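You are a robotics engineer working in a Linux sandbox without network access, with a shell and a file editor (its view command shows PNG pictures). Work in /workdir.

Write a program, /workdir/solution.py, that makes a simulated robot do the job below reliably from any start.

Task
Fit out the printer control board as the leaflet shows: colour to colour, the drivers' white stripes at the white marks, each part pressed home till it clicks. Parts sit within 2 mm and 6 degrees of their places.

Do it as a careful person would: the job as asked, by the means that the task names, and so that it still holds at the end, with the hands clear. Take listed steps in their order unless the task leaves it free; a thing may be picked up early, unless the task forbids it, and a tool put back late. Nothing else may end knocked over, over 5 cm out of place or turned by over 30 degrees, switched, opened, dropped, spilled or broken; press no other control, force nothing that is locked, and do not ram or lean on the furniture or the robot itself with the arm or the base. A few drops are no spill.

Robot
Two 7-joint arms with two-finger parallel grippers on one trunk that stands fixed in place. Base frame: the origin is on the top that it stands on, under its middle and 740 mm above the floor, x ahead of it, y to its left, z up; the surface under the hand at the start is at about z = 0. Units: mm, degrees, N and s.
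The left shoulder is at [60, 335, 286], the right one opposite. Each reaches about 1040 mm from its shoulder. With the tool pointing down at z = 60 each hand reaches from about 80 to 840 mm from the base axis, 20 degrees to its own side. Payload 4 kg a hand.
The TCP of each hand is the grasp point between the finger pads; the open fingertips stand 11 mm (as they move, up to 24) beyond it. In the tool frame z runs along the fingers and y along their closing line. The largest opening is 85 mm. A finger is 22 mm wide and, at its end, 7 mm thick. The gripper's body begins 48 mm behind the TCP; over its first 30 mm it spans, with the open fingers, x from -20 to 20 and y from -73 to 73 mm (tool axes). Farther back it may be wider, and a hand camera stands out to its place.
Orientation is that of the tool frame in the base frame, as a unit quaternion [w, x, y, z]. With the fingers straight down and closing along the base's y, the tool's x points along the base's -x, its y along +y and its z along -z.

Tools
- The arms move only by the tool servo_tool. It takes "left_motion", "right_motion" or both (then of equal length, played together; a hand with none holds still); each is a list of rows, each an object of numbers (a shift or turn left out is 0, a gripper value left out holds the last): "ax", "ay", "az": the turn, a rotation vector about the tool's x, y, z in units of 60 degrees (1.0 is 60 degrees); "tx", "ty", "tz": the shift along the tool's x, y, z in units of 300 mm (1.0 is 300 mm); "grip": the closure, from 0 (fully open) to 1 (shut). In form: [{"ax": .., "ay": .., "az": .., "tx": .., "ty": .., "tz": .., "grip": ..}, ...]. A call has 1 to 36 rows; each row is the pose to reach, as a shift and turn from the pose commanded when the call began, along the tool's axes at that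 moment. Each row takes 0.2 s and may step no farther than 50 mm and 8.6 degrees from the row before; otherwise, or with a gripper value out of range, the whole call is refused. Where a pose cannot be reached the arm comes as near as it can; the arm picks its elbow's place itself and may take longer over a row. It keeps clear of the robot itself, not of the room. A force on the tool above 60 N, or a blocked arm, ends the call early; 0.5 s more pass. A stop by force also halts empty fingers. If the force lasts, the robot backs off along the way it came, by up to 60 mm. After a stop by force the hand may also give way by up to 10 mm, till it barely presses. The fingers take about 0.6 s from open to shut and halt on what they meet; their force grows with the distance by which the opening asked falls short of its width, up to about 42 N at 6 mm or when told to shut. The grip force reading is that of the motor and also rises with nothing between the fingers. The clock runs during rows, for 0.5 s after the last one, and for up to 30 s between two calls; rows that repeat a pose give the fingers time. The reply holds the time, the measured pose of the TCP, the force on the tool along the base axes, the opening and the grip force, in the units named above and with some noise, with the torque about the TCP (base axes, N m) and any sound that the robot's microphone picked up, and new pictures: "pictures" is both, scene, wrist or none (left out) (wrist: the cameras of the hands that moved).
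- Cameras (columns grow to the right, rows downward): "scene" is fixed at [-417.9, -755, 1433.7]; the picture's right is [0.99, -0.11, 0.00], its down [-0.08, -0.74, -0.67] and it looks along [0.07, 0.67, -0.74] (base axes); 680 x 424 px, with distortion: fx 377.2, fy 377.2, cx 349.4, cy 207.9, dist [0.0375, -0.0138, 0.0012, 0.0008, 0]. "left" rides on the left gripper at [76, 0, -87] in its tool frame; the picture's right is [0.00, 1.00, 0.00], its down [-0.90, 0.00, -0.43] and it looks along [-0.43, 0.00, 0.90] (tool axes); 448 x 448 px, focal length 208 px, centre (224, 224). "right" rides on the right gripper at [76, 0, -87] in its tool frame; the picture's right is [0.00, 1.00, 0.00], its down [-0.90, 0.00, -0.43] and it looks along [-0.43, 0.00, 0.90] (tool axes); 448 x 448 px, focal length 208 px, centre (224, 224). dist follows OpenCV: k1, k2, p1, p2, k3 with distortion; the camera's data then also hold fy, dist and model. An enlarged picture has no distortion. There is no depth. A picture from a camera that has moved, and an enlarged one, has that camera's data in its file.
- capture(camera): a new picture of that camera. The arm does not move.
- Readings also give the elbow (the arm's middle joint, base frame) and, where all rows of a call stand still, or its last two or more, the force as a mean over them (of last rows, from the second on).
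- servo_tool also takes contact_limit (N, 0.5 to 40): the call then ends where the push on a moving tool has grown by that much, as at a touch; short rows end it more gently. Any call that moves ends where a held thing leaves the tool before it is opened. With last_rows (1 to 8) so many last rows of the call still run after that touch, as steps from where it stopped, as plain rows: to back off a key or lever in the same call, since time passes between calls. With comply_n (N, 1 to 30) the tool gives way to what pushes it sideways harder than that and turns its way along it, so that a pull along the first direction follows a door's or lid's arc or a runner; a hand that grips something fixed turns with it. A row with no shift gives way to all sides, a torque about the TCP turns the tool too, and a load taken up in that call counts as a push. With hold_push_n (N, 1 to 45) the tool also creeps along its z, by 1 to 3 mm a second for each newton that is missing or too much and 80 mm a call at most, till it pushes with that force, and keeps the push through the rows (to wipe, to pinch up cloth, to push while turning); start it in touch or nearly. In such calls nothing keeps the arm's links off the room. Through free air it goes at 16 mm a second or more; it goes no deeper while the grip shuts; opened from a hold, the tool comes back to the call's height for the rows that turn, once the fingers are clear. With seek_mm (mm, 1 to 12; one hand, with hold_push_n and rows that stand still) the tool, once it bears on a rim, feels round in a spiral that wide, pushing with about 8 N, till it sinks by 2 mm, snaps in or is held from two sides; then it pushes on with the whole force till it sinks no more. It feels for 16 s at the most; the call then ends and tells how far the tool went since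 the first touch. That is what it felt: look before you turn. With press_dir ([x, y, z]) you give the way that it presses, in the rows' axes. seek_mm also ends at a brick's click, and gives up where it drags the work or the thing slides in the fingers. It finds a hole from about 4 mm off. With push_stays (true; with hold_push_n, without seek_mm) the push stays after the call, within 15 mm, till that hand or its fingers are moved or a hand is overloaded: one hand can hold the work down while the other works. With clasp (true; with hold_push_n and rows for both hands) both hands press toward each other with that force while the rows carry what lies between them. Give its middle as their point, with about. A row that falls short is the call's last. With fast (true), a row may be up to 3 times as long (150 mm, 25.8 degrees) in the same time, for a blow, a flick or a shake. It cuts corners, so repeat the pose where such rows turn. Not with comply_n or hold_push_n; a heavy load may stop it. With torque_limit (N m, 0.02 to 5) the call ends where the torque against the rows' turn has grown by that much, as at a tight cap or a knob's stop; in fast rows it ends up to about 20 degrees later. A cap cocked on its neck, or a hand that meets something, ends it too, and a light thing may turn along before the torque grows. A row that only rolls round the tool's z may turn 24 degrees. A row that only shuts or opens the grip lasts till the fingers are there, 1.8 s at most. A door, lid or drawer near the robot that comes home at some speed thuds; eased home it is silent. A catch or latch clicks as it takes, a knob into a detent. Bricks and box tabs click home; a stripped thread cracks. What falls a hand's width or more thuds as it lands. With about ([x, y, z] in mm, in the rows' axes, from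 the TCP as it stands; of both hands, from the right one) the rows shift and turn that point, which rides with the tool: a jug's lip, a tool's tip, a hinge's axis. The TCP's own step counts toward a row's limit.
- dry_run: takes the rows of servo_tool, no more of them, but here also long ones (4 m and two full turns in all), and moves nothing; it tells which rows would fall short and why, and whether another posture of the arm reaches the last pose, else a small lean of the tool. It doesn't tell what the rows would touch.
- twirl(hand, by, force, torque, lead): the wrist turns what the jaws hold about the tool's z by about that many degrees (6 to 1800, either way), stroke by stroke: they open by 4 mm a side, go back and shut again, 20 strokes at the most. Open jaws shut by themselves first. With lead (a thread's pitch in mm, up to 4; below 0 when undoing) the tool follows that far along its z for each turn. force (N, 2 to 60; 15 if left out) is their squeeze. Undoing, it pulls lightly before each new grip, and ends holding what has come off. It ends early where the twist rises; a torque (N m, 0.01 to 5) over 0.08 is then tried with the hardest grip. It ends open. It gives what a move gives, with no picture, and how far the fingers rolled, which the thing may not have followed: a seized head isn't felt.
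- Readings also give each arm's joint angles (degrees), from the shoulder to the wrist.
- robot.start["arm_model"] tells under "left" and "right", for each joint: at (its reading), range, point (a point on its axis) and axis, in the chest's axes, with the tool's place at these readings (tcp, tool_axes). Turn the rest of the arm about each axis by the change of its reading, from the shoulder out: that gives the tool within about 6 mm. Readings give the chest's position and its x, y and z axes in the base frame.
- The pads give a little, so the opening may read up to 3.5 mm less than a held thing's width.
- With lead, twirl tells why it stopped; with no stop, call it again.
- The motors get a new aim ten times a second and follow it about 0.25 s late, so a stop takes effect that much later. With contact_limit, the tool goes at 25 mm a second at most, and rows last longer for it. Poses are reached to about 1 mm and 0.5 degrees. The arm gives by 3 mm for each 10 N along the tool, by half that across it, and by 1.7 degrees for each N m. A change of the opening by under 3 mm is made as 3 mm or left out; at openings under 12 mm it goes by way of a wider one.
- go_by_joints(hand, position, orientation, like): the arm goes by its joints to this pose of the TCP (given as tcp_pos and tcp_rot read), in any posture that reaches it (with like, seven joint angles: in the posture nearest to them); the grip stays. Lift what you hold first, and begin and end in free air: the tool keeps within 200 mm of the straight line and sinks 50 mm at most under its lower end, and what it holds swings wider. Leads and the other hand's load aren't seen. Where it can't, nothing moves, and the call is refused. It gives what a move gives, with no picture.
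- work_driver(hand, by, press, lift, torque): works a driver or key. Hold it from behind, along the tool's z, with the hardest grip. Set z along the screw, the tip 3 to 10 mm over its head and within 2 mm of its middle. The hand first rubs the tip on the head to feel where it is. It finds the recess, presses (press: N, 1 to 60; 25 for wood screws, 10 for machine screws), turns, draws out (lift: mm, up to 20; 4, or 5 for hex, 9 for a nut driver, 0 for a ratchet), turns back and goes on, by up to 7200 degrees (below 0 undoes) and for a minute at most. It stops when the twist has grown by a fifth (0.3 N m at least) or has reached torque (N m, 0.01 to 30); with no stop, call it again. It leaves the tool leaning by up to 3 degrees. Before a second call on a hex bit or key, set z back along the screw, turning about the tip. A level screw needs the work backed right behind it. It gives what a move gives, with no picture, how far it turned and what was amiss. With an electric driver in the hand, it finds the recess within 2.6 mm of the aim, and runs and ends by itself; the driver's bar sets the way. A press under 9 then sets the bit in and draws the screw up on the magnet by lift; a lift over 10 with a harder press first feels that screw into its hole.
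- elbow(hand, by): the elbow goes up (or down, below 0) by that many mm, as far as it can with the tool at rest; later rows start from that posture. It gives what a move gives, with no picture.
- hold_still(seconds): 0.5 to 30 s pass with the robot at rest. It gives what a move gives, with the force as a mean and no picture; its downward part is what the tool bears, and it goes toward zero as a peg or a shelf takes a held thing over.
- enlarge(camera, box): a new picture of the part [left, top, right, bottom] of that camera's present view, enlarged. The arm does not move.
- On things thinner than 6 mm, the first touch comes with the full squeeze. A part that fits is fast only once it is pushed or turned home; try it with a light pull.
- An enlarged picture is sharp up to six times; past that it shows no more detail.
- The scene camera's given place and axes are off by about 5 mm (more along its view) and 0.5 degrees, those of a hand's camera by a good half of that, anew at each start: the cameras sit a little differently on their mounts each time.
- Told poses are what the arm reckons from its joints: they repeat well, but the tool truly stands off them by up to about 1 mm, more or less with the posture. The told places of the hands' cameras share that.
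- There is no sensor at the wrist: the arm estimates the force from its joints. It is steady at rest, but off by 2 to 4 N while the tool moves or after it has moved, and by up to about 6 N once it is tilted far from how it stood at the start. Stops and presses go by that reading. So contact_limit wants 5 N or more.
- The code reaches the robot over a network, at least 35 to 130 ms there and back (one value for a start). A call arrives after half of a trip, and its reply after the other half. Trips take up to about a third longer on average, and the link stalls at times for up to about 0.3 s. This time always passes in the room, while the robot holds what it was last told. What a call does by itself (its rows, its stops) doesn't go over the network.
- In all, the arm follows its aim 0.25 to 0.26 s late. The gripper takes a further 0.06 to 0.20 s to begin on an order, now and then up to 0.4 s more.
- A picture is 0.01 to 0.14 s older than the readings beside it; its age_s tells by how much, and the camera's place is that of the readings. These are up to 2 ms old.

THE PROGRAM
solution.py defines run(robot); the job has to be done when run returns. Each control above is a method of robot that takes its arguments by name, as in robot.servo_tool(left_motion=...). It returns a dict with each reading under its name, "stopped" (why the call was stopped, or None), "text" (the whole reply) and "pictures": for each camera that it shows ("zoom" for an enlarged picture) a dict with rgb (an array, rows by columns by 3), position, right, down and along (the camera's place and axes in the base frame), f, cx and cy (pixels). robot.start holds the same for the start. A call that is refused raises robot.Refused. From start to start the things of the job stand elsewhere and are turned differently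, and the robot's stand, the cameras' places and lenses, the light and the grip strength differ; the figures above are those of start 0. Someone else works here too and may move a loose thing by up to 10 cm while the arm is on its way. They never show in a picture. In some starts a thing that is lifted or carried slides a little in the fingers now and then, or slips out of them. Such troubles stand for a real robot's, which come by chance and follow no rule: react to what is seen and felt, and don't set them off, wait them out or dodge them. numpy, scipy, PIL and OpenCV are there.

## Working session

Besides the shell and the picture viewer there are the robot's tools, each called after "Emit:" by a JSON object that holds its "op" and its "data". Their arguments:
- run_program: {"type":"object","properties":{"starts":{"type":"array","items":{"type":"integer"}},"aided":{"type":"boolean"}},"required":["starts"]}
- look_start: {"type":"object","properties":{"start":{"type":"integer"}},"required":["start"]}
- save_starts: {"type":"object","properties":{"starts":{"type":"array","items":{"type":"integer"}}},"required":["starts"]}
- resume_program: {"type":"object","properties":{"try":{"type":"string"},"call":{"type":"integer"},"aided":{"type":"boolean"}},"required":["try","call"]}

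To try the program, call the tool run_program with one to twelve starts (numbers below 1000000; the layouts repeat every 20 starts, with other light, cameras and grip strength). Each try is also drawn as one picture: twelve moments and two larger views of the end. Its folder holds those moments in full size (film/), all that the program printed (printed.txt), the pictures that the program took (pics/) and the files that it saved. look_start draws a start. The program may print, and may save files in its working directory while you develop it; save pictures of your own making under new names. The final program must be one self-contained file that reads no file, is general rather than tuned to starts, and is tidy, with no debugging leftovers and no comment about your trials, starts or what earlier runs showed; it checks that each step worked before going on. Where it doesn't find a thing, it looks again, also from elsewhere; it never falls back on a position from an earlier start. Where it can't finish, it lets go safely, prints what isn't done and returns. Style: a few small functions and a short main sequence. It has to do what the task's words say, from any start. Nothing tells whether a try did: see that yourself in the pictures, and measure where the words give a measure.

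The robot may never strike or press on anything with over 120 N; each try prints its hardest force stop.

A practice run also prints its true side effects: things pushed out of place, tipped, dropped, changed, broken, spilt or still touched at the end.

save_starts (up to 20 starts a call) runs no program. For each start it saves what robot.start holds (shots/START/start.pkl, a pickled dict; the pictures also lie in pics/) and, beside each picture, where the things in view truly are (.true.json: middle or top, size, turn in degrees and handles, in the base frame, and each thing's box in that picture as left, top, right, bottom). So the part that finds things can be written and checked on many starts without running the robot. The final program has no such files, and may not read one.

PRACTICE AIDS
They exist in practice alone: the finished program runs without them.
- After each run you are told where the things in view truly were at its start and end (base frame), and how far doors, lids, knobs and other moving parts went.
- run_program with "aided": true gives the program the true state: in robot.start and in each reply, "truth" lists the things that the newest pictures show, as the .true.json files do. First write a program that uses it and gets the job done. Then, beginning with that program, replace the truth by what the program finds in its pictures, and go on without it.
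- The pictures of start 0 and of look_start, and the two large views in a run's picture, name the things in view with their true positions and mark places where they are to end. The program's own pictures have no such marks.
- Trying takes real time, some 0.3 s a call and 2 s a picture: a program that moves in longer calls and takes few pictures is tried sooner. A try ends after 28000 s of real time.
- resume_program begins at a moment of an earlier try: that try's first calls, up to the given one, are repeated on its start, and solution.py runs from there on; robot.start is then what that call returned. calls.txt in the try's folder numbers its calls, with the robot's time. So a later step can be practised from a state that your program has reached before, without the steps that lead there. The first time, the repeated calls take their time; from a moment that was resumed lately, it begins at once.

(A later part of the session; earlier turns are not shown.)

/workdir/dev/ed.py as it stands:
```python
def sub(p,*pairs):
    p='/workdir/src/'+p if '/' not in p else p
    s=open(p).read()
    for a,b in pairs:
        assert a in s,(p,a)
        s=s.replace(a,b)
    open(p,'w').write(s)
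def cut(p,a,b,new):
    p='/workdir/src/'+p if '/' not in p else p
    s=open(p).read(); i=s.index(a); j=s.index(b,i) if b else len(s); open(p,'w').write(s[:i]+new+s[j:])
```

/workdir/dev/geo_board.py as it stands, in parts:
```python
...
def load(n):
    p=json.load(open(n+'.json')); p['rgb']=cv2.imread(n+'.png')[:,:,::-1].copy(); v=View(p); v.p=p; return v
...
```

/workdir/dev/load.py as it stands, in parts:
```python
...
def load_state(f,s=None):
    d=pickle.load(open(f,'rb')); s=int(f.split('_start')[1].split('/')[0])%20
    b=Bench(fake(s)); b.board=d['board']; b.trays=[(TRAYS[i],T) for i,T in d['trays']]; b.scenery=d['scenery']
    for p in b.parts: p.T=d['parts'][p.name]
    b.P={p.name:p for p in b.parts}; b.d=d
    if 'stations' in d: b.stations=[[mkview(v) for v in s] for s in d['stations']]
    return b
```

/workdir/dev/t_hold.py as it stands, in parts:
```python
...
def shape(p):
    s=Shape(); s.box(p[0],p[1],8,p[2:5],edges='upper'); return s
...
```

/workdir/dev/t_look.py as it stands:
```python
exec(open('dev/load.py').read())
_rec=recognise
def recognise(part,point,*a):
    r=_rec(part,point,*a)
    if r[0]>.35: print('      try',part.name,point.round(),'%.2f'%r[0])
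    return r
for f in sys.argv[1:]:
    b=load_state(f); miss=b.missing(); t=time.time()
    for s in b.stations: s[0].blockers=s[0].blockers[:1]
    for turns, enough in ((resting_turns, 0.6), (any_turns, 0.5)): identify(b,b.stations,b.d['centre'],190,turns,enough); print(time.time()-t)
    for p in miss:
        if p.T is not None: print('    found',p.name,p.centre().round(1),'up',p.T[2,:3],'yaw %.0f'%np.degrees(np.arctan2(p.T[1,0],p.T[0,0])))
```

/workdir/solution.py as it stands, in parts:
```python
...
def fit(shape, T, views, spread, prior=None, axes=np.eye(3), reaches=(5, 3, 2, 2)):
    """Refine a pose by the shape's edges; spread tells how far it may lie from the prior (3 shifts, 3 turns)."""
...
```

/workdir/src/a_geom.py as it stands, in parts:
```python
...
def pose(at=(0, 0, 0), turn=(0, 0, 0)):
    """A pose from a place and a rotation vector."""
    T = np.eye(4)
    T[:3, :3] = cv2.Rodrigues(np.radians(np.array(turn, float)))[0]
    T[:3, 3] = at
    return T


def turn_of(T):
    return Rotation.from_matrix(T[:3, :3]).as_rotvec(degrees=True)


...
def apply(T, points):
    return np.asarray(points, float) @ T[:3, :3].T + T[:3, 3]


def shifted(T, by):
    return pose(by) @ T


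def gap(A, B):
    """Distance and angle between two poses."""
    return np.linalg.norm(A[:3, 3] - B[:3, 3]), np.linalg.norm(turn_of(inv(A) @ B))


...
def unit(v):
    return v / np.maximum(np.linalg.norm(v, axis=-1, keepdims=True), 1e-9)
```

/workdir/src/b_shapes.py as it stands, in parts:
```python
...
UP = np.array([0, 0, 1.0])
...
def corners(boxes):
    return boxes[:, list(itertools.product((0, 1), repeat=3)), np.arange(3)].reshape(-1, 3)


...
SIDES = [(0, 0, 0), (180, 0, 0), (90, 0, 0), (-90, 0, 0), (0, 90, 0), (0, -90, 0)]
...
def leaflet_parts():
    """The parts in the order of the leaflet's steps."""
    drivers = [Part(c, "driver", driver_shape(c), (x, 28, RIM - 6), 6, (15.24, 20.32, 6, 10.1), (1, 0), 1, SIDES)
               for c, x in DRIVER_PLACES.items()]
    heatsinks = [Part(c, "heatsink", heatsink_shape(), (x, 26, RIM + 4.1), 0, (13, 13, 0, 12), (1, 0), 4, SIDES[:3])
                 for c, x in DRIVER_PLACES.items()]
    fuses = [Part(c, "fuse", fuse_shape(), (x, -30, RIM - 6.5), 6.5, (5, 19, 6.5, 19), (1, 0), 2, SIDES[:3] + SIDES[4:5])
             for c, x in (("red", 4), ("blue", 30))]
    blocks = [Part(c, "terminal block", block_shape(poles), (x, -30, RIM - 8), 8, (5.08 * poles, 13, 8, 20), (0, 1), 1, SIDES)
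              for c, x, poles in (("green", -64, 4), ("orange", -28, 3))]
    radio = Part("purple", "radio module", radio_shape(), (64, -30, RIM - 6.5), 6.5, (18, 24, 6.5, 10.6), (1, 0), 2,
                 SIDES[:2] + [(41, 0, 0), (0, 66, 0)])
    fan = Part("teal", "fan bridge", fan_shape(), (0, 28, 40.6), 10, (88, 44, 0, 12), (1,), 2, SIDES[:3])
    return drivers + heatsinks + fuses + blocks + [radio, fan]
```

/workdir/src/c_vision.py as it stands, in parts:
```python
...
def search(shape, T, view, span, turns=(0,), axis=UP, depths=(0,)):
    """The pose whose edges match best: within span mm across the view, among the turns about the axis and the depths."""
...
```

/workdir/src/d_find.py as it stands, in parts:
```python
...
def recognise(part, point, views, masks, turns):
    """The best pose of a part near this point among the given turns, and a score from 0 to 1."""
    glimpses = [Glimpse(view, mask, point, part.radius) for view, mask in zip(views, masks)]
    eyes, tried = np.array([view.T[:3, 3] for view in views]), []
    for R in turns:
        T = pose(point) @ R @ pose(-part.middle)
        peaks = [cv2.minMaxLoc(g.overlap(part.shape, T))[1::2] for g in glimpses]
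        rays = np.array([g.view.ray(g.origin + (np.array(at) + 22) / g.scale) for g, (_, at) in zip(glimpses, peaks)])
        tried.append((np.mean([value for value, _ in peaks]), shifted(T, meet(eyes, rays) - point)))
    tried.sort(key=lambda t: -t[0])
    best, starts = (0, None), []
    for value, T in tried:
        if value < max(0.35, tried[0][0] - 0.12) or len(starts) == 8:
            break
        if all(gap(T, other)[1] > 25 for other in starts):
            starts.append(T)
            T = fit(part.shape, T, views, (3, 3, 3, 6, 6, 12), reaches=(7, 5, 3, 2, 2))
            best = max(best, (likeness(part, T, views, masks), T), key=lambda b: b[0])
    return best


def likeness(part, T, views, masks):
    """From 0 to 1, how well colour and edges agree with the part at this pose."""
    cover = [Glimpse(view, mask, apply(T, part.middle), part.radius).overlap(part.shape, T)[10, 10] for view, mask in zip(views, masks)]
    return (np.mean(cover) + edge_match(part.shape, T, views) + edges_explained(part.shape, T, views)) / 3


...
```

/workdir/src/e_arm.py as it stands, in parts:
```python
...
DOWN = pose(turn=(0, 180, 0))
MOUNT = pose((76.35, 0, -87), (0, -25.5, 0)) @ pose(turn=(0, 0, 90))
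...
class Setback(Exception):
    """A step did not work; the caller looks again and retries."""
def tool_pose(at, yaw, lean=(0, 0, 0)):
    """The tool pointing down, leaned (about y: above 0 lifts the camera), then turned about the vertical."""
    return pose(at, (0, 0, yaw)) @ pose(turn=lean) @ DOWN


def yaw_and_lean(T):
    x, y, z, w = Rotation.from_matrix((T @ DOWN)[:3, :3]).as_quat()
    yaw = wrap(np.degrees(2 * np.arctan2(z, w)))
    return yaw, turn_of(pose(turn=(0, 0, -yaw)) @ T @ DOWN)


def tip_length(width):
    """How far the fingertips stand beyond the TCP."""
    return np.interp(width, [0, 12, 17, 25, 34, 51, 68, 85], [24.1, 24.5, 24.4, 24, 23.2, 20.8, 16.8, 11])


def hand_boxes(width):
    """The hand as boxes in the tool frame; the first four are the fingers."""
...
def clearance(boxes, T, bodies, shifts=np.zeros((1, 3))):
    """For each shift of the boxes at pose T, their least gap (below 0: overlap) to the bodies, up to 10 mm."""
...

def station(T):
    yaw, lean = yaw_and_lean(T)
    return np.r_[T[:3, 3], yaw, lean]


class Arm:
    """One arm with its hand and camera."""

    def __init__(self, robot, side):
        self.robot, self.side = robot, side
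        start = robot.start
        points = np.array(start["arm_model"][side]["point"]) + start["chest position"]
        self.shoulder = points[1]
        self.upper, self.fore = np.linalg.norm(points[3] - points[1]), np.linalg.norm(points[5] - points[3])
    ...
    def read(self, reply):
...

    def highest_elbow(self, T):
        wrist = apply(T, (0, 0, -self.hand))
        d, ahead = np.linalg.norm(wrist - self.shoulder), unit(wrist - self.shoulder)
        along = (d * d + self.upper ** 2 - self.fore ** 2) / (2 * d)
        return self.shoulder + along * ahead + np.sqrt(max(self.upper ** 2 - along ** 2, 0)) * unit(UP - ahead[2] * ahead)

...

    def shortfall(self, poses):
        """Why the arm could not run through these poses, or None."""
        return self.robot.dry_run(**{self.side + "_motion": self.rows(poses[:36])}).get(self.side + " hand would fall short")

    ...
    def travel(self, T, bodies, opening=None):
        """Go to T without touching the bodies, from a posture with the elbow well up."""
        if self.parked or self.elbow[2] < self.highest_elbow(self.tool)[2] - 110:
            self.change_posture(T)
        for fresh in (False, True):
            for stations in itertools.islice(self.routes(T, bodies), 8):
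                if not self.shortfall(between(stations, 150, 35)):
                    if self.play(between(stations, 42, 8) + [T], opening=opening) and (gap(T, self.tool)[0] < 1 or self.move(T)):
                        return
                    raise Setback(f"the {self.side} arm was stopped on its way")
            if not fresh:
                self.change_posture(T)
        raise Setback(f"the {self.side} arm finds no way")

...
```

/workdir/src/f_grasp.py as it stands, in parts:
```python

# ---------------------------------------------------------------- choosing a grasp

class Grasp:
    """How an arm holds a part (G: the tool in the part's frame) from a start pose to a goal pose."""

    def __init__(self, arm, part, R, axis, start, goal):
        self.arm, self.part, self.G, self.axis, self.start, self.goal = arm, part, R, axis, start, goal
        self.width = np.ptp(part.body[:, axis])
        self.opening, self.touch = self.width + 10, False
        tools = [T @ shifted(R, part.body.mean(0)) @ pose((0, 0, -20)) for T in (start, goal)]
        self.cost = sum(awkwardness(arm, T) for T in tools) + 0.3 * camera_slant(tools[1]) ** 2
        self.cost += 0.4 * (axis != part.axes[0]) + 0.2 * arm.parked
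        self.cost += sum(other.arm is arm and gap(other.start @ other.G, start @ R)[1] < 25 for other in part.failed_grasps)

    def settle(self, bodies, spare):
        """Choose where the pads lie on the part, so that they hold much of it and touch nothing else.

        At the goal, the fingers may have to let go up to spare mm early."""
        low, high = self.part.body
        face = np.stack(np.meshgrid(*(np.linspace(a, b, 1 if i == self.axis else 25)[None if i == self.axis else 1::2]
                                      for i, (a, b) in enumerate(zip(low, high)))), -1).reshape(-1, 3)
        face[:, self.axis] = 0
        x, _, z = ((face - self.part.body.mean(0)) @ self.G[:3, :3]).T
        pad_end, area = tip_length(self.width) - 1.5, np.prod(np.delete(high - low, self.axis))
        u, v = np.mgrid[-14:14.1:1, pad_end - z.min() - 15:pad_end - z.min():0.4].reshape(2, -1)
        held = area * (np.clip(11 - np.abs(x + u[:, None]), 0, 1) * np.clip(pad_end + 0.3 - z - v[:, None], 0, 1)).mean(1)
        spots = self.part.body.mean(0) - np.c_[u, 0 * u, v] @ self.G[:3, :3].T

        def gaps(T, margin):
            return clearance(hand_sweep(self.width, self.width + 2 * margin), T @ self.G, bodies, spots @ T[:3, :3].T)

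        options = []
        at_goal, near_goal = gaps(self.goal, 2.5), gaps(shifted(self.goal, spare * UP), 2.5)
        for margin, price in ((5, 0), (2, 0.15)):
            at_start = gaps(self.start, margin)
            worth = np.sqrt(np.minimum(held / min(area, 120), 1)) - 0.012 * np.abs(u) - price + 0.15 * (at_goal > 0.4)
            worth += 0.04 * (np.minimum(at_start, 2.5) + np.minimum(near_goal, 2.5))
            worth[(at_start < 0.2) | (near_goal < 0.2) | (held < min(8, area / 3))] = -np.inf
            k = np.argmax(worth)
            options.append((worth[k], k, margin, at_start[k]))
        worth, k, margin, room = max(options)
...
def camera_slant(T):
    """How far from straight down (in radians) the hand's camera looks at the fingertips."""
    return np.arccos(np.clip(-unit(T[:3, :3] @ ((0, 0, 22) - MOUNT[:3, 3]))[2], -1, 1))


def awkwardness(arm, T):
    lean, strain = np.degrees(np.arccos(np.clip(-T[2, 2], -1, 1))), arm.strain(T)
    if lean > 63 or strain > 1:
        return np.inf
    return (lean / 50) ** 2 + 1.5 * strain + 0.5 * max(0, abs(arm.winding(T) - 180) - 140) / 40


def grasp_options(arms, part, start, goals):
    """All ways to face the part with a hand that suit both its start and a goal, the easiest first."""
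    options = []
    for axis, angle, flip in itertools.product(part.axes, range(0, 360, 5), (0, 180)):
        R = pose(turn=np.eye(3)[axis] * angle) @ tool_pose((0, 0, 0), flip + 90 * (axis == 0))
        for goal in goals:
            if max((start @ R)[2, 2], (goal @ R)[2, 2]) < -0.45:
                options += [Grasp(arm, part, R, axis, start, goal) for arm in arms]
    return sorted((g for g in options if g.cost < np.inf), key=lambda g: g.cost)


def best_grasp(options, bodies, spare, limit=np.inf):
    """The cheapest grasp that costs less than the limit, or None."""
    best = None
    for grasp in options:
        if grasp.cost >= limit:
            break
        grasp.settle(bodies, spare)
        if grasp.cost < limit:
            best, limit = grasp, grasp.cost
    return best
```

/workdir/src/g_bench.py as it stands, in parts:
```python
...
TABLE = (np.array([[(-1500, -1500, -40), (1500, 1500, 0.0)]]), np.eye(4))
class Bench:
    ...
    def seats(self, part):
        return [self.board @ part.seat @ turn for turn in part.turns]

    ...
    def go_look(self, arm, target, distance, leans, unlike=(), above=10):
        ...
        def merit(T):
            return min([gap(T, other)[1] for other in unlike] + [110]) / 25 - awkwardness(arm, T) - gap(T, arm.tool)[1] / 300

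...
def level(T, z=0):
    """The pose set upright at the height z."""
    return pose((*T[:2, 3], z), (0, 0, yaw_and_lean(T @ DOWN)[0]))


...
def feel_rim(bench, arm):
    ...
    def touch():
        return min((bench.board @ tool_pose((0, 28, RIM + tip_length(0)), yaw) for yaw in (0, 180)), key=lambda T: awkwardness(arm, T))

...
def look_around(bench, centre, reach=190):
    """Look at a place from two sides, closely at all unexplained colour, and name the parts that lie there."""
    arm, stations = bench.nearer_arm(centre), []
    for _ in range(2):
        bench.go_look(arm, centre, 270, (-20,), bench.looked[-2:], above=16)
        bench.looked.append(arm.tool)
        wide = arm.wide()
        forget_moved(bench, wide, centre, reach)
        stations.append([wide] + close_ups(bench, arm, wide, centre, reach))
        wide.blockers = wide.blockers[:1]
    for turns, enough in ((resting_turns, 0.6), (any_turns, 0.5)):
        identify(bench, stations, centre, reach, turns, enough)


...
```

View /workdir/dev/m.png

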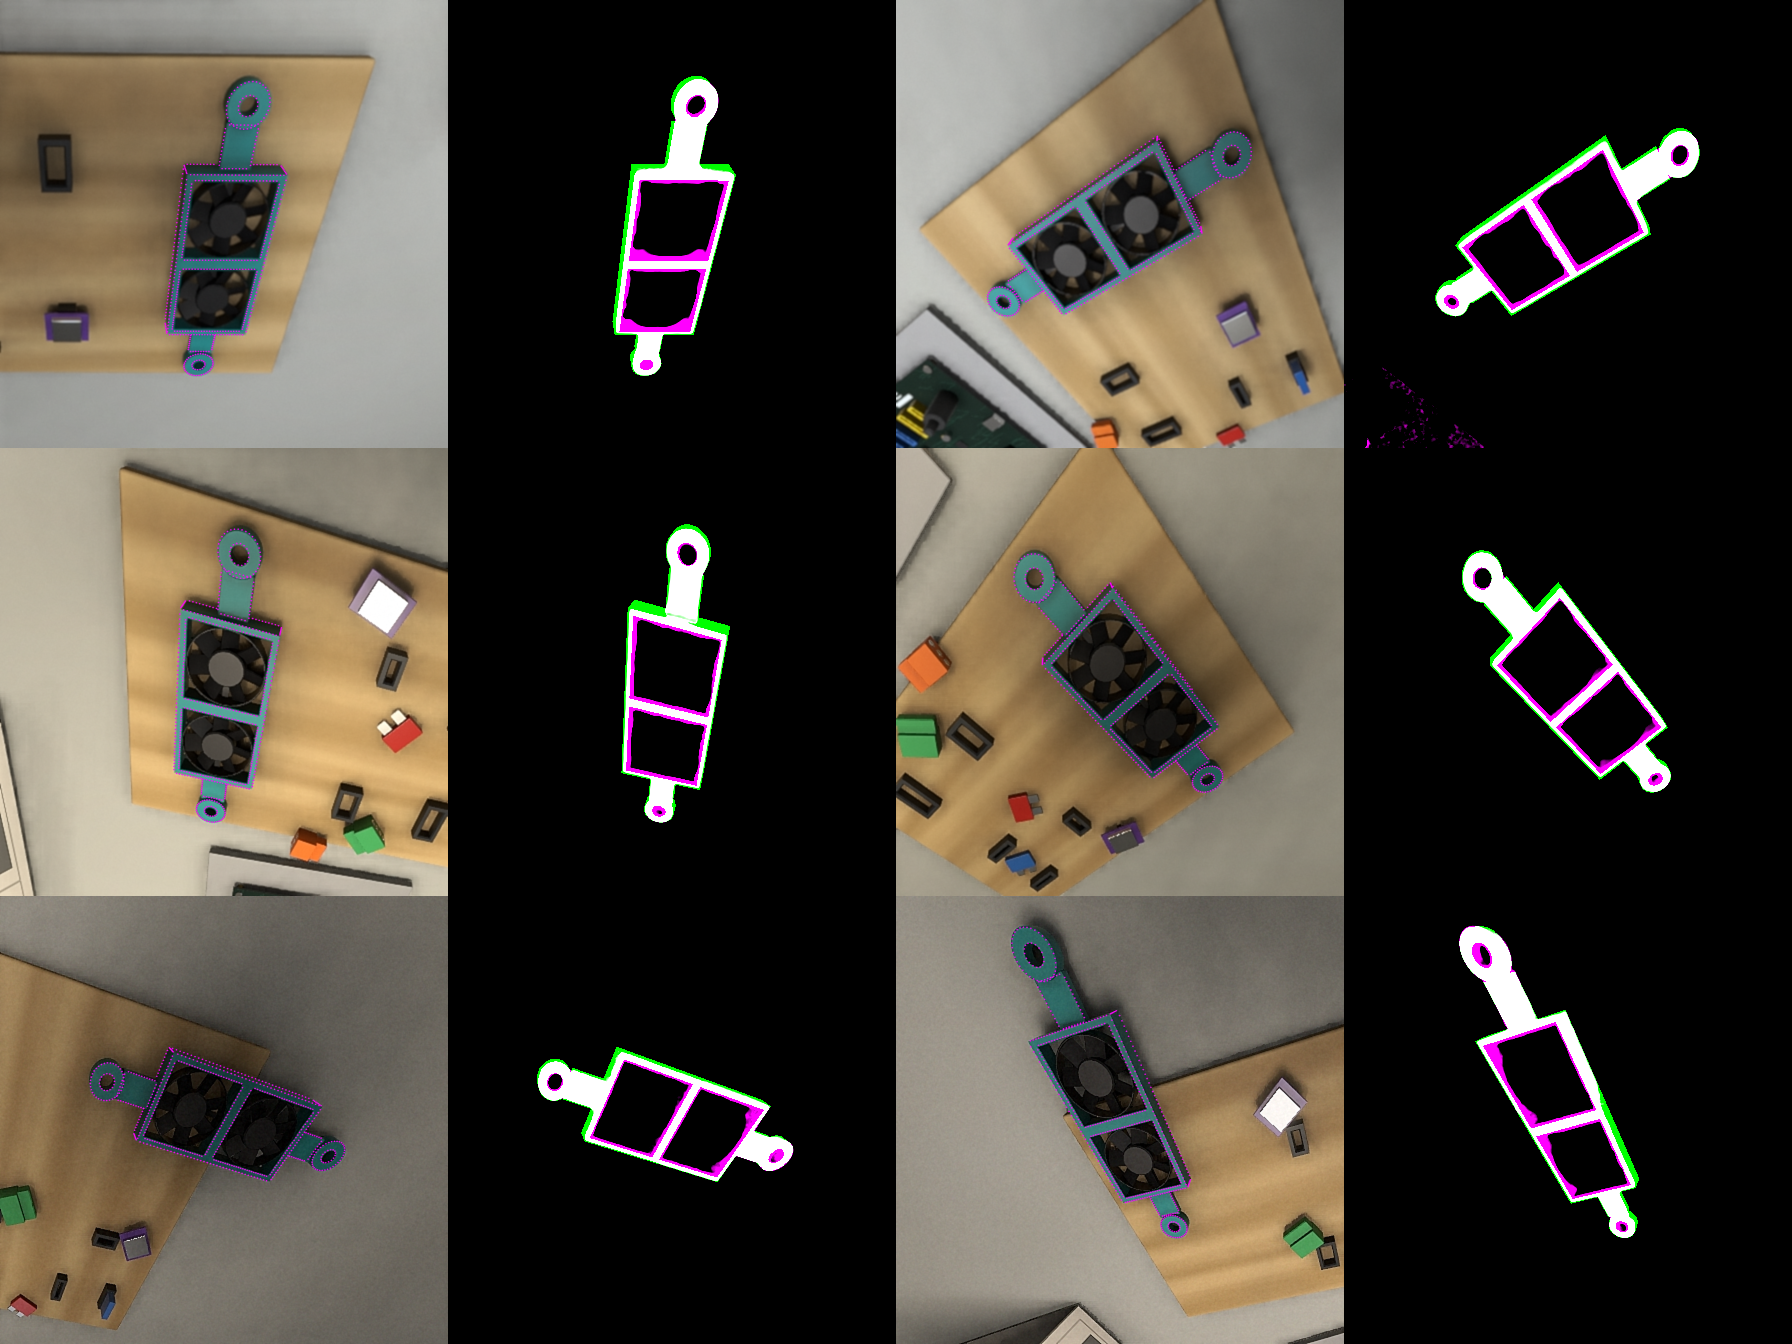

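```bash
cd /workdir && python3 - <<'E'
exec(open('dev/ed.py').read())
sub('d_find.py',("best = max(best, (likeness(part, T, views, masks), T), key=lambda b: b[0])","best = max(best, (likeness(part, T, views, masks) + 0.02 * (T[2, 2] > 0.95), T), key=lambda b: b[0])"))
E
sed -i 's/r\[0\]>.35/r[0]>.5/' dev/t_look.py
time python3 dev/t_look.py runs/015_start2*/*look.pkl | grep -v found
```

```text
      try red driver [236. 199.  14.] 0.89
      try green driver [236. 119.  14.] 0.87
      try blue driver [280. 199.   6.] 0.91
      try yellow driver [282. 119.  14.] 0.90
      try red heatsink [326. 235.  14.] 0.79
      try green heatsink [340. 107.  14.] 0.87
      try green heatsink [236. 121.  14.] 0.52
      try blue heatsink [402. 153.  14.] 0.79
      try blue heatsink [280. 197.   6.] 0.51
      try yellow heatsink [282. 119.  14.] 0.60
      try yellow heatsink [386. 121.  14.] 0.72
32.80631160736084
40.62247824668884
      try red fuse [ 272. -303.   14.] 0.79
      try blue fuse [ 238. -333.   14.] 0.81
      try green terminal block [ 268. -227.   14.] 0.73
      try orange terminal block [ 300. -211.   14.] 0.76
      try purple radio module [ 312. -367.   14.] 0.68
      try purple radio module [ 290. -363.    6.] 0.51
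      try teal fan bridge [ 366. -295.    6.] 0.61
13.958112478256226
24.781744480133057
      try red driver [232.  95.  14.] 0.81
      try green driver [234.  13.  22.] 0.78
      try green driver [218.  25.   6.] 0.50
      try blue driver [280.  95.  14.] 0.79
      try yellow driver [280.  15.  14.] 0.81
      try red heatsink [376. 127.  14.] 0.74
      try red heatsink [368. 113.  30.] 0.55
      try red heatsink [384. 141.   6.] 0.53
      try green heatsink [318.  61.  14.] 0.79
      try blue heatsink [394.  55.  14.] 0.79
      try blue heatsink [280.  99.   6.] 0.52
      try blue heatsink [284.  83.  30.] 0.51
      try yellow heatsink [280.  15.  14.] 0.59
      try yellow heatsink [352.  77.  14.] 0.76
31.040265321731567
32.16779279708862
      try red fuse [ 204. -393.   14.] 0.72
      try red fuse [ 224. -389.   38.] 0.60
      try blue fuse [ 238. -455.   22.] 0.72
      try blue fuse [ 220. -463.    6.] 0.50
      try green terminal block [ 200. -319.   14.] 0.69
      try green terminal block [ 222. -321.   38.] 0.52
      try orange terminal block [ 254. -315.   14.] 0.75
      try purple radio module [ 292. -437.    6.] 0.78
      try teal fan bridge [ 368. -397.    6.] 0.63
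8.454041957855225
8.454073190689087
real	1m47.299s
user	1m46.735s
sys	0m0.707s
```

```bash
cd /workdir && python3 - <<'E'
exec(open('dev/ed.py').read())
sub('g_bench.py',("((resting_turns, 0.6), (any_turns, 0.5))","((resting_turns, 0.6), (any_turns, 0.54))"))
cut('f_grasp.py','class Grasp:','    def settle','''class Grasp:
    """How an arm holds a part (G: the tool in the part's frame) from a start pose to a goal: its seat, or a place to rest."""

    def __init__(self, arm, part, R, axis, start, goal, final):
        self.arm, self.part, self.G, self.axis, self.start, self.goal, self.final = arm, part, R, axis, start, goal, final
        self.width = np.ptp(part.body[:, axis])
        self.opening, self.touch = self.width + 10, False
        self.spare = max(0, part.travel - 3.5) if final else 0  # the fingers may have to let go so much too early
        tools = [T @ shifted(R, part.body.mean(0)) @ pose((0, 0, -20)) for T in (start, goal)]
        self.cost = sum(awkwardness(arm, T) for T in tools) + final * (max(0, camera_slant(tools[1]) - 36) / 25) ** 2
        self.cost += 0.4 * (axis != part.axes[0]) + 0.2 * arm.parked
        self.cost += sum(other.arm is arm and gap(other.start @ other.G, start @ R)[1] < 25 for other in part.failed_grasps)

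''')
sub('f_grasp.py',('''    def settle(self, bodies, spare):
        """Choose where the pads lie on the part, so that they hold much of it and touch nothing else.

        At the goal, the fingers may have to let go up to spare mm early."""
''','''    def settle(self, bodies):
        """Choose where the pads lie on the part, so that they hold much of it and touch nothing else."""
'''),("spare * UP","self.spare * UP"),
('''    """How far from straight down (in radians) the hand's camera looks at the fingertips."""
    return np.arccos(np.clip(-unit(T[:3, :3] @ ((0, 0, 22) - MOUNT[:3, 3]))[2], -1, 1))''',
'''    """How far from straight down the hand's camera looks at the fingertips."""
    return np.degrees(np.arccos(np.clip(-unit(T[:3, :3] @ ((0, 0, 22) - MOUNT[:3, 3]))[2], -1, 1)))'''),
("def grasp_options(arms, part, start, goals):","def grasp_options(arms, part, start, goals, final):"),
("Grasp(arm, part, R, axis, start, goal) for","Grasp(arm, part, R, axis, start, goal, final) for"),
("def best_grasp(options, bodies, spare, limit","def best_grasp(options, bodies, limit"),("grasp.settle(bodies, spare)","grasp.settle(bodies)"))
open('src/f_grasp.py','a').write('''

def free_spots(bench, part):
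    """On each tray, the two places that lie farthest from all else and from each other."""
    spots, taken = [], np.vstack([apply(T, corners(boxes)) for boxes, T in bench.bodies(part)])
    taken = taken[taken[:, 2] > 9, :2]
    for _, T in bench.trays:
        grid = apply(T, [(x, y, 8) for x in range(-65, 66, 10) for y in range(-90, 91, 10)])
        room = KDTree(taken).query(grid[:, :2])[0]
        for _ in range(2):
            spots.append(grid[np.argmax(np.minimum(room, 45) - 0.05 * np.linalg.norm(grid - T[:3, 3], axis=1))])
            room[np.linalg.norm(grid - spots[-1], axis=1) < 80] = 0
    return spots


def resting_places(bench, part):
    """Poses in which the part would lie firm and free on a tray."""
    bodies, places = bench.bodies(part), []
    for rest, spot in itertools.product(part.rests, free_spots(bench, part)):
        points = apply(rest @ pose(-part.middle), corners(part.shape.boxes))
        low = points[:, 2].min()
        if np.ptp(points[points[:, 2] < low + 0.2, :2], axis=0).min() > 2.9:
            places += [pose(spot - low * UP, (0, 0, yaw)) @ rest @ pose(-part.middle) for yaw in range(0, 360, 30)]
    return [T for T in places if clearance(part.shape.boxes, shifted(T, 3 * UP), bodies)[0] > 2.5]


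def plan(bench, part):
    """The best grasp: straight to the seat, or else to a resting place from which the part is easier to fit."""
    bodies = bench.bodies(part)
    best = best_grasp(grasp_options(bench.arms, part, part.T, bench.seats(part), True), bodies)
    limit = best.cost - 1.5 if best else np.inf
    if limit < 2:
        return best
    legs = [(grasp_options(bench.arms, part, part.T, [T], False), T) for T in resting_places(bench, part)]
    legs = [(there, grasp_options(bench.arms, part, T, bench.seats(part), True), 12 - 2 * T[2, 2]) for there, T in legs if there]
    for there, onward, unsolved in sorted(legs, key=lambda leg: leg[0][0].cost + (leg[1][0].cost if leg[1] else leg[2])):
        first = best_grasp(there, bodies, limit - (onward[0].cost if onward else unsolved))
        if first:
            second = best_grasp(onward, bodies, limit - first.cost)
            total = first.cost + (second.cost if second else unsolved)
            if total < limit:
                best, limit = first, total
    if not best:
        raise Setback(f"there is no way to take the {part.name}")
    return best
''')
E
cat > dev/t_plan.py <<'E'
exec(open('dev/load.py').read())
def show(g): return f"{g.arm.side:5} {'final' if g.final else 'REST '} cost {g.cost:.2f} axis {g.axis} open+{g.opening-g.width:.0f} touch {int(g.touch)} area {g.held:.0f} start {station(g.start@g.G).round()[:6]+0} goal {station(g.goal@g.G).round()[:6]+0}"
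if __name__=='__main__':
  for f in sys.argv[2:]:
    b=load_state(f); print(f)
    for p in b.parts:
        if p.T is None: print(p.name,'missing'); continue
        if re.search(sys.argv[1],p.name):
          for leg in range(3):
            t=time.time()
            try: g=plan(b,p)
            except Setback as e: print(e,'%.0fs'%(time.time()-t)); break
            print(f' {p.name[:16]:16}',show(g),'%.0fs'%(time.time()-t))
            for a in b.arms: a.parked=a is not g.arm
            if g.final: break
            p.T=g.goal
        p.inserted=True
E
python3 dev/t_plan.py . runs/015_start2*/state.pkl
```

```text
runs/015_start20/state.pkl
 red driver       right final cost 0.87 axis 1 open+10 touch 0 area 61 start [233. 198.  36. -88.   0.   0.] goal [315. -30.  46. -88.   0.   0.] 2s
green driver missing
 blue driver      right final cost 0.87 axis 1 open+10 touch 0 area 61 start [283. 199.  36. -88.   0.   0.] goal [317. -86.  46. -88.   0.   0.] 2s
 yellow driver    right final cost 0.88 axis 1 open+10 touch 1 area 61 start [285. 119.  36. -89.   0.   0.] goal [ 318. -114.   46.  -88.    0.    0.] 4s
 red heatsink     right final cost 0.26 axis 1 open+10 touch 0 area 100 start [326. 234.  35. -61.   0.   0.] goal [313. -30.  54. -88.   0.   0.] 4s
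 green heatsink   right final cost 0.18 axis 1 open+10 touch 0 area 121 start [340. 108.  33. -50.   0.   0.] goal [314. -58.  53. -88.   0.   0.] 5s
 blue heatsink    right final cost 0.26 axis 1 open+10 touch 0 area 100 start [403. 154.  35. -83.   0.   0.] goal [315. -86.  54. -88.   0.   0.] 9s
 yellow heatsink  right final cost 0.26 axis 1 open+10 touch 0 area 100 start [388. 122.  35.   1.   0.   0.] goal [ 316. -114.   54.  -88.    0.    0.] 6s
 red fuse         left  final cost 6.10 axis 1 open+10 touch 1 area 10 start [ 260. -295.   32.  -31.    0.  -50.] goal [258. -56.  43.  92.   0.  40.] 65s
 blue fuse        left  final cost 5.49 axis 1 open+10 touch 1 area 14 start [ 242. -320.   30.   67.    0.   60.] goal [ 260. -123.   43.   92.    0.  -30.] 32s
 green terminal b left  REST  cost 0.20 axis 0 open+10 touch 0 area 107 start [ 266. -232.   35. -136.    0.    0.] goal [372.  99.  35.  60.   0.   0.] 61s
 green terminal b left  final cost 2.95 axis 0 open+10 touch 0 area 48 start [ 379.  112.   35. -120.    0.  -50.] goal [277.  -9.  44.   2.   0.  40.] 1s
 orange terminal  right final cost 3.32 axis 0 open+10 touch 0 area 50 start [ 321. -214.   34.  170.    0.  -50.] goal [277. -45.  45.   2.   0.  40.] 1s
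 purple radio mod right final cost 0.89 axis 1 open+10 touch 1 area 70 start [ 306. -357.   35.   72.    0.   20.] goal [ 260. -132.   43.   92.    0.   20.] 1s
 teal fan bridge  right REST  cost 0.04 axis 1 open+10 touch 0 area 169 start [ 367. -298.   32.   90.    0.    0.] goal [ 329.  165.   32. -180.    0.    0.] 4s
 teal fan bridge  right REST  cost 0.04 axis 1 open+10 touch 0 area 169 start [ 329.  165.   32. -180.    0.    0.] goal [ 329.  165.   32. -180.    0.    0.] 4s
 teal fan bridge  right REST  cost 0.04 axis 1 open+10 touch 0 area 169 start [ 329.  165.   32. -180.    0.    0.] goal [ 329.  165.   32. -180.    0.    0.] 4s
runs/015_start21/state.pkl
 red driver       right final cost 0.87 axis 1 open+10 touch 0 area 61 start [233.  95.  36. -90.   0.   0.] goal [ 327. -129.   46.  -86.    0.    0.] 3s
 green driver     right final cost 0.83 axis 1 open+10 touch 0 area 61 start [233.  16.  36. -90.   0.   0.] goal [ 329. -157.   46.  -86.    0.    0.] 4s
 blue driver      right final cost 0.89 axis 1 open+10 touch 1 area 61 start [283.  95.  36. -90.   0.   0.] goal [ 331. -185.   46.  -86.    0.    0.] 5s
 yellow driver    right final cost 0.83 axis 1 open+10 touch 0 area 61 start [283.  16.  36. -90.   0.   0.] goal [ 333. -213.   46.  -86.    0.    0.] 4s
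 red heatsink     right final cost 0.26 axis 1 open+10 touch 0 area 105 start [ 375.  126.   35. -108.    0.    0.] goal [ 325. -129.   54.  -86.    0.    0.] 3s
 green heatsink   right REST  cost 4.34 axis 0 open+10 touch 1 area 24 start [304.  55.  35.  26.   0. -35.] goal [ 278. -359.   31.   90.    0.   55.] 172s
 green heatsink   right final cost 4.13 axis 0 open+10 touch 0 area 23 start [ 278. -395.   36.   90.    0.  -40.] goal [ 329. -179.   49.  -86.    0.   50.] 36s
 blue heatsink    right final cost 0.26 axis 1 open+10 touch 0 area 105 start [395.  55.  35. -74.   0.   0.] goal [ 329. -185.   54.  -86.    0.    0.] 5s
 yellow heatsink  right final cost 0.26 axis 1 open+10 touch 0 area 105 start [353.  76.  35.  98.   0.   0.] goal [ 331. -213.   54.  -86.    0.    0.] 5s
 red fuse         right final cost 5.20 axis 1 open+10 touch 1 area 9 start [ 213. -392.   34. -176.    0.  -40.] goal [ 271. -156.   40.   94.    0.   50.] 11s
 blue fuse        right final cost 1.07 axis 1 open+10 touch 0 area 43 start [ 238. -462.   40.  -92.    0.   20.] goal [ 274. -198.   48.   94.    0.   20.] 1s
 green terminal b left  REST  cost 1.76 axis 0 open+10 touch 0 area 107 start [ 199. -322.   35. -126.    0.    0.] goal [330.  64.  35.  60.   0.   0.] 52s
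 green terminal b left  final cost 2.95 axis 0 open+10 touch 0 area 48 start [ 338.   76.   35. -120.    0.  -50.] goal [ 287. -110.   44.    4.    0.   40.] 1s
 orange terminal  left  REST  cost 0.61 axis 0 open+10 touch 0 area 107 start [ 250. -313.   35.  163.    0.    0.] goal [330.  64.  35.  60.   0.   0.] 61s
 orange terminal  left  final cost 3.05 axis 0 open+10 touch 0 area 48 start [ 338.   76.   35. -120.    0.  -50.] goal [ 290. -146.   44.    4.    0.   40.] 2s
 purple radio mod right final cost 0.83 axis 1 open+10 touch 0 area 70 start [ 290. -441.   38.  -90.    0.   20.] goal [ 277. -234.   43.   94.    0.   20.] 0s
 teal fan bridge  right final cost 0.04 axis 1 open+10 touch 0 area 169 start [ 368. -394.   32.  -90.    0.    0.] goal [ 330. -170.   65.  -86.    0.    0.] 1s
```

```bash
cd /workdir && python3 - <<'E'
exec(open('dev/ed.py').read())
cut('e_arm.py','def yaw_and_lean','def tip_length','''def yaw_of(T):
    """The turn of tool poses about the vertical."""
    return np.degrees(np.arctan2(-T[..., 1, 0] - T[..., 0, 1], T[..., 1, 1] - T[..., 0, 0]))


''')
cut('e_arm.py','def station','class Arm','''def station(T):
    return np.r_[T[:3, 3], yaw_of(T), turn_of(pose(turn=(0, 0, -yaw_of(T))) @ T @ DOWN)]


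''')
cut('e_arm.py','    def highest_elbow','    def shortfall','''    def wrist(self, T):
        """From the shoulder to the wrist."""
        return T[..., :3, 3] - self.hand * T[..., :3, 2] - self.shoulder

    def highest_elbow(self, T):
        d, ahead = np.linalg.norm(self.wrist(T), axis=-1, keepdims=True), unit(self.wrist(T))
        along = (d * d + self.upper ** 2 - self.fore ** 2) / (2 * d)
        return along * ahead + np.sqrt(np.maximum(self.upper ** 2 - along ** 2, 0)) * unit(UP - ahead[..., 2:] * ahead)

    def strain(self, T):
        """0 where the arm reaches these poses with ease, 1 and more where it cannot."""
        d = np.linalg.norm(self.wrist(T), axis=-1)
        bend = np.degrees(np.arccos(np.clip((unit(self.wrist(T) - self.highest_elbow(T)) * T[..., :3, 2]).sum(-1), -1, 1)))
        crowding = [room - np.linalg.norm(T[..., :2, :] @ point - column, axis=-1) for column, room in self.columns
                    for point in ((0, 0, 0, 1), (0, 0, -150, 1), (0, 0, -300, 1), (60, 0, -110, 1))]
        return np.max([0 * d, (300 - d) / 45, (d - 660) / 55, (bend - 90) / 22, np.max(crowding, axis=0) / 60], axis=0)

    def winding(self, T):
        """The tool's yaw from the arm's own heading; the last joint allows about 0 to 360 degrees of it."""
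        return (yaw_of(T) - np.degrees(np.arctan2(self.wrist(T)[..., 1], self.wrist(T)[..., 0]))) % 360

    def awkwardness(self, T):
        lean, strain = lean_of(T), self.strain(T)
        cost = (lean / 50) ** 2 + 1.5 * strain + np.maximum(0, np.abs(self.winding(T) - 180) - 140) / 80
        return np.where((lean > 63) | (strain > 1), np.inf, cost)

''')
sub('e_arm.py',("self.elbow[2] < self.highest_elbow(self.tool)[2] - 110","(self.elbow - self.shoulder - self.highest_elbow(self.tool))[2] < -110"),
("def tip_length","""def lean_of(T):
    return np.degrees(np.arccos(np.clip(-T[..., 2, 2], -1, 1)))


def tip_length"""))
sub('g_bench.py',("awkwardness(arm, T) - gap","arm.awkwardness(T) - gap"),("key=lambda T: awkwardness(arm, T))","key=arm.awkwardness)"),("yaw_and_lean(T @ DOWN)[0]","yaw_of(T @ DOWN)"))
sub('b_shapes.py',("(88, 44, 0, 12), (1,), 2, SIDES[:3])","(88, 44, 0, 12), (1,), 2, SIDES[:1])"))
open('src/f_grasp.py','w').write('''

# ---------------------------------------------------------------- choosing a grasp

# the ways in which a hand can face a part: the part's axis along which it closes, and the tool's turn in the part's frame
AXES, FACINGS = map(np.array, zip(*[(axis, pose(turn=np.eye(3)[axis] * angle) @ tool_pose((0, 0, 0), flip + 90 * (axis == 0)))
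                                    for axis, angle, flip in itertools.product((0, 1), range(0, 360, 5), (0, 180))]))


class Grasp:
    """How an arm holds a part (G: the tool in the part's frame) from a start pose to a goal: its seat, or a place to rest."""

    def __init__(self, arm, part, facing, start, goal, final, bodies):
        """Choose where the pads lie on the part, so that they hold much of it and touch nothing else."""
        self.arm, self.part, self.facing, self.start, self.goal, self.final = arm, part, facing, start, goal, final
        self.axis, R = AXES[facing], FACINGS[facing]
        self.width = np.ptp(part.body[:, self.axis])
        self.spare = max(0, part.travel - 3.5) * final  # the fingers may have to let go so much too early
        spots, worth = pad_spots(part, facing)

        def gaps(T, margin):
            return clearance(hand_sweep(self.width, self.width + 2 * margin), T @ R, bodies, spots @ T[:3, :3].T)

        options, near_goal = [], gaps(shifted(goal, self.spare * UP), 2.5)
        worth = worth + 0.15 * ((gaps(goal, 2.5) if self.spare else near_goal) > 0.4)
        for margin, price in ((5, 0), (2, 0.15)):
            at_start = gaps(start, margin)
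            total = worth - price + 0.04 * (np.minimum(at_start, 2.5) + np.minimum(near_goal, 2.5))
            total[np.minimum(at_start, near_goal) < 0.2] = -np.inf
            options.append((total.max(), np.argmax(total), margin, at_start[np.argmax(total)]))
        total, k, margin, room = max(options)
        self.G, self.opening, self.touch = shifted(R, spots[k]), self.width + 2 * margin, room < 1
        self.cost = 3 * (1.35 - total)


@functools.lru_cache(maxsize=300)
def pad_spots(part, facing):
    """Places of the TCP in the part's frame, and from 0 to 1 how well the pads hold the part from each."""
    axis, R, middle = AXES[facing], FACINGS[facing][:3, :3], part.body.mean(0)
    size = np.ptp(part.body, axis=0)
    face = np.insert(np.mgrid[-11:12:2, -11:12:2].reshape(2, -1).T / 24, axis, 0, axis=1) * size
    x, _, z = (face @ R).T
    pad_end, area = tip_length(size[axis]) - 1.5, size.prod() / size[axis]
    u, v = np.mgrid[-14:14.1:1, pad_end - z.min() - 15:pad_end - z.min():0.4].reshape(2, -1)
    held = area * (np.clip(11 - np.abs(x + u[:, None]), 0, 1) * np.clip(pad_end + 0.3 - z - v[:, None], 0, 1)).mean(1)
    enough = held > min(8, area / 3)
    return (middle - np.c_[u, 0 * u, v] @ R.T)[enough], (np.sqrt(np.minimum(held / min(area, 120), 1)) - 0.012 * np.abs(u))[enough]


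def hand_sweep(width, opening):
    """The room that the hand takes between two openings, with a margin round all but the fingers."""
    a, b = hand_boxes(width), hand_boxes(opening)
    boxes = np.stack([np.minimum(a[:, 0], b[:, 0]), np.maximum(a[:, 1], b[:, 1])], 1)
    boxes[4:] += [[-3], [3]]
    return boxes


def camera_slant(T):
    """How far from straight down the hand's camera looks at the fingertips."""
    return np.degrees(np.arccos(np.clip(-T[..., 2, :3] @ unit((0, 0, 22) - MOUNT[:3, 3]), -1, 1)))


def grasp_options(arms, part, start, goals, final, floor=0):
    """(least cost, effort, arm, facing, goal) for all ways that suit the arms, the most promising first."""
    options, tools = [], shifted(FACINGS, part.body.mean(0)) @ pose((0, 0, -20))
    for arm in arms:
        effort = arm.awkwardness(start @ tools) + 0.2 * arm.parked + np.where(np.isin(AXES, part.axes), 0.4 * (AXES != part.axes[0]), np.inf)
        for failed in part.failed_grasps:
            effort += (failed.arm is arm) * (((failed.start @ failed.G)[:3, :3] * (start @ tools)[:, :3, :3]).sum((1, 2)) > 2.8)
        for goal in goals:
            both = effort + arm.awkwardness(goal @ tools) + final * (np.maximum(0, camera_slant(goal @ tools) - 36) / 25) ** 2
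            options += [((both + floor)[k], both[k], arm, k, goal) for k in np.flatnonzero(both + floor < np.inf)]
    return sorted(options, key=lambda option: option[0])


def best_grasp(options, part, start, final, bodies, limit=np.inf):
    """The cheapest grasp that costs less than the limit, or None."""
    best = None
    for least, effort, arm, facing, goal in options:
        if least >= limit:
            break
        grasp = Grasp(arm, part, facing, start, goal, final, bodies)
        grasp.cost += effort
        if grasp.cost < limit:
            best, limit = grasp, grasp.cost
    return best


def least_costs(part, T, bodies):
    """For each facing, what a grasp costs at the least for the part's lying there."""
    usable = (lean_of(T @ FACINGS) < 63) & np.isin(AXES, part.axes)
    return np.array([Grasp(None, part, k, T, T, False, bodies).cost - 0.1 if usable[k] else np.inf for k in range(len(AXES))])


def free_spots(bench, part):
    """On each tray, two places that lie far from all else."""
    spots, taken = [], np.vstack([apply(T, corners(boxes)) for boxes, T in bench.bodies(part)])
    for _, T in bench.trays:
        grid = apply(T, [(x, y, 8) for x in range(-65, 66, 10) for y in range(-90, 91, 10)])
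        room = KDTree(taken[taken[:, 2] > 9, :2]).query(grid[:, :2])[0]
        for _ in range(2):
            spots.append(grid[np.argmax(np.minimum(room, 45) - 0.05 * np.linalg.norm(grid - T[:3, 3], axis=1))])
            room[np.linalg.norm(grid - spots[-1], axis=1) < 80] = 0
    return spots


def resting_places(bench, part):
    """Poses in which the part would lie firm and free on a tray, each with its least costs."""
    bodies, spots = bench.bodies(part), free_spots(bench, part)
    for rest in part.rests:
        points = apply(rest @ pose(-part.middle), corners(part.shape.boxes))
        low = points[:, 2].min()
        if np.ptp(points[points[:, 2] < low + 0.2, :2], axis=0).min() > 2.9:
            lying = pose(-low * UP) @ rest @ pose(-part.middle)
            floor = least_costs(part, lying, [TABLE])
            for spot, yaw in itertools.product(spots, range(0, 360, 30)):
                if clearance(part.shape.boxes, pose(spot + 3 * UP, (0, 0, yaw)) @ lying, bodies)[0] > 2.5:
                    yield pose(spot, (0, 0, yaw)) @ lying, floor


def plan(bench, part):
    """The best grasp: straight to the seat, or else to a resting place from which the part is easier to fit."""
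    arms, bodies, seats = bench.arms, bench.bodies(part), bench.seats(part)
    best = best_grasp(grasp_options(arms, part, part.T, seats, True), part, part.T, True, bodies)
    limit = best.cost - 1.5 if best else np.inf
    if limit < 2:
        return best
    here, legs = least_costs(part, part.T, bodies), []
    for T, floor in resting_places(bench, part):
        there, onward = grasp_options(arms, part, part.T, [T], False, np.maximum(here, floor)), grasp_options(arms, part, T, seats, True, floor)
        unsolved = 14 - 2 * T[2, 2]
        legs += [(there, onward, onward[0][0] if onward else unsolved, unsolved, T)] if there else []
    for there, onward, least, unsolved, T in sorted(legs, key=lambda leg: leg[0][0][0] + leg[2])[:40]:
        first = best_grasp(there, part, part.T, False, bodies, limit - least)
        second = first and best_grasp(onward, part, T, True, bodies, limit - first.cost)
        if first and first.cost + (second.cost if second else unsolved) < limit:
            best, limit = first, first.cost + (second.cost if second else unsolved)
    if not best:
        raise Setback(f"there is no way to take the {part.name}")
    return best
''')
sub('dev/t_plan.py',(" area {g.held:.0f}",""))
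E
grep -n "yaw_and_lean\|awkwardness(arm" src/*.py; python3 dev/t_plan.py 'fuse|block|radio|red' runs/015_start2*/state.pkl
```

```text
runs/015_start20/state.pkl
 red driver       right final cost 0.87 axis 1 open+10 touch 0 start [233. 198.  36. -88.   0.   0.] goal [315. -30.  46. -88.   0.   0.] 2s
green driver missing
 red heatsink     right final cost 0.26 axis 1 open+10 touch 0 start [326. 234.  35. -61.   0.   0.] goal [313. -30.  54. -88.   0.   0.] 1s
 red fuse         left  final cost 6.10 axis 1 open+10 touch 1 start [ 260. -295.   32.  -31.    0.  -50.] goal [258. -56.  43.  92.   0.  40.] 4s
 blue fuse        left  final cost 5.49 axis 1 open+10 touch 1 start [ 242. -320.   30.   67.    0.   60.] goal [ 260. -123.   43.   92.    0.  -30.] 5s
 green terminal b left  REST  cost 0.20 axis 0 open+10 touch 0 start [ 266. -232.   35. -136.    0.    0.] goal [370.  92.  35. -90.   0.   0.] 17s
 green terminal b left  final cost 3.10 axis 0 open+10 touch 1 start [370.  76.  33.  90.   0. -45.] goal [275.  -9.  45.   2.   0.  45.] 1s
 orange terminal  right final cost 3.32 axis 0 open+10 touch 0 start [ 321. -214.   34.  170.    0.  -50.] goal [277. -45.  45.   2.   0.  40.] 1s
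 purple radio mod right final cost 0.89 axis 1 open+10 touch 1 start [ 306. -357.   35.   72.    0.   20.] goal [ 260. -132.   43.   92.    0.   20.] 0s
runs/015_start21/state.pkl
 red driver       right final cost 0.87 axis 1 open+10 touch 0 start [233.  95.  36. -90.   0.   0.] goal [ 327. -129.   46.  -86.    0.    0.] 2s
 red heatsink     right final cost 0.26 axis 1 open+10 touch 0 start [ 375.  126.   35. -108.    0.    0.] goal [ 325. -129.   54.  -86.    0.    0.] 1s
 red fuse         right final cost 5.20 axis 1 open+10 touch 1 start [ 213. -392.   34. -176.    0.  -40.] goal [ 271. -156.   40.   94.    0.   50.] 3s
 blue fuse        right final cost 1.07 axis 1 open+10 touch 0 start [ 238. -462.   40.  -92.    0.   20.] goal [ 274. -198.   48.   94.    0.   20.] 0s
 green terminal b left  REST  cost 1.76 axis 0 open+10 touch 0 start [ 199. -322.   35. -126.    0.    0.] goal [368. -14.  35. -90.   0.   0.] 16s
 green terminal b right final cost 3.50 axis 0 open+10 touch 1 start [368. -30.  33.  90.   0. -45.] goal [ 286. -110.   45.    4.    0.   45.] 2s
 orange terminal  left  REST  cost 0.81 axis 0 open+10 touch 0 start [ 250. -313.   35.  163.    0.    0.] goal [ 326.   57.   35. -120.    0.    0.] 23s
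 orange terminal  left  final cost 3.18 axis 0 open+10 touch 1 start [320.  46.  34.  60.   0. -45.] goal [ 289. -146.   41.    4.    0.   45.] 1s
 purple radio mod right final cost 0.83 axis 1 open+10 touch 0 start [ 290. -441.   38.  -90.    0.   20.] goal [ 277. -234.   43.   94.    0.   20.] 0s
```

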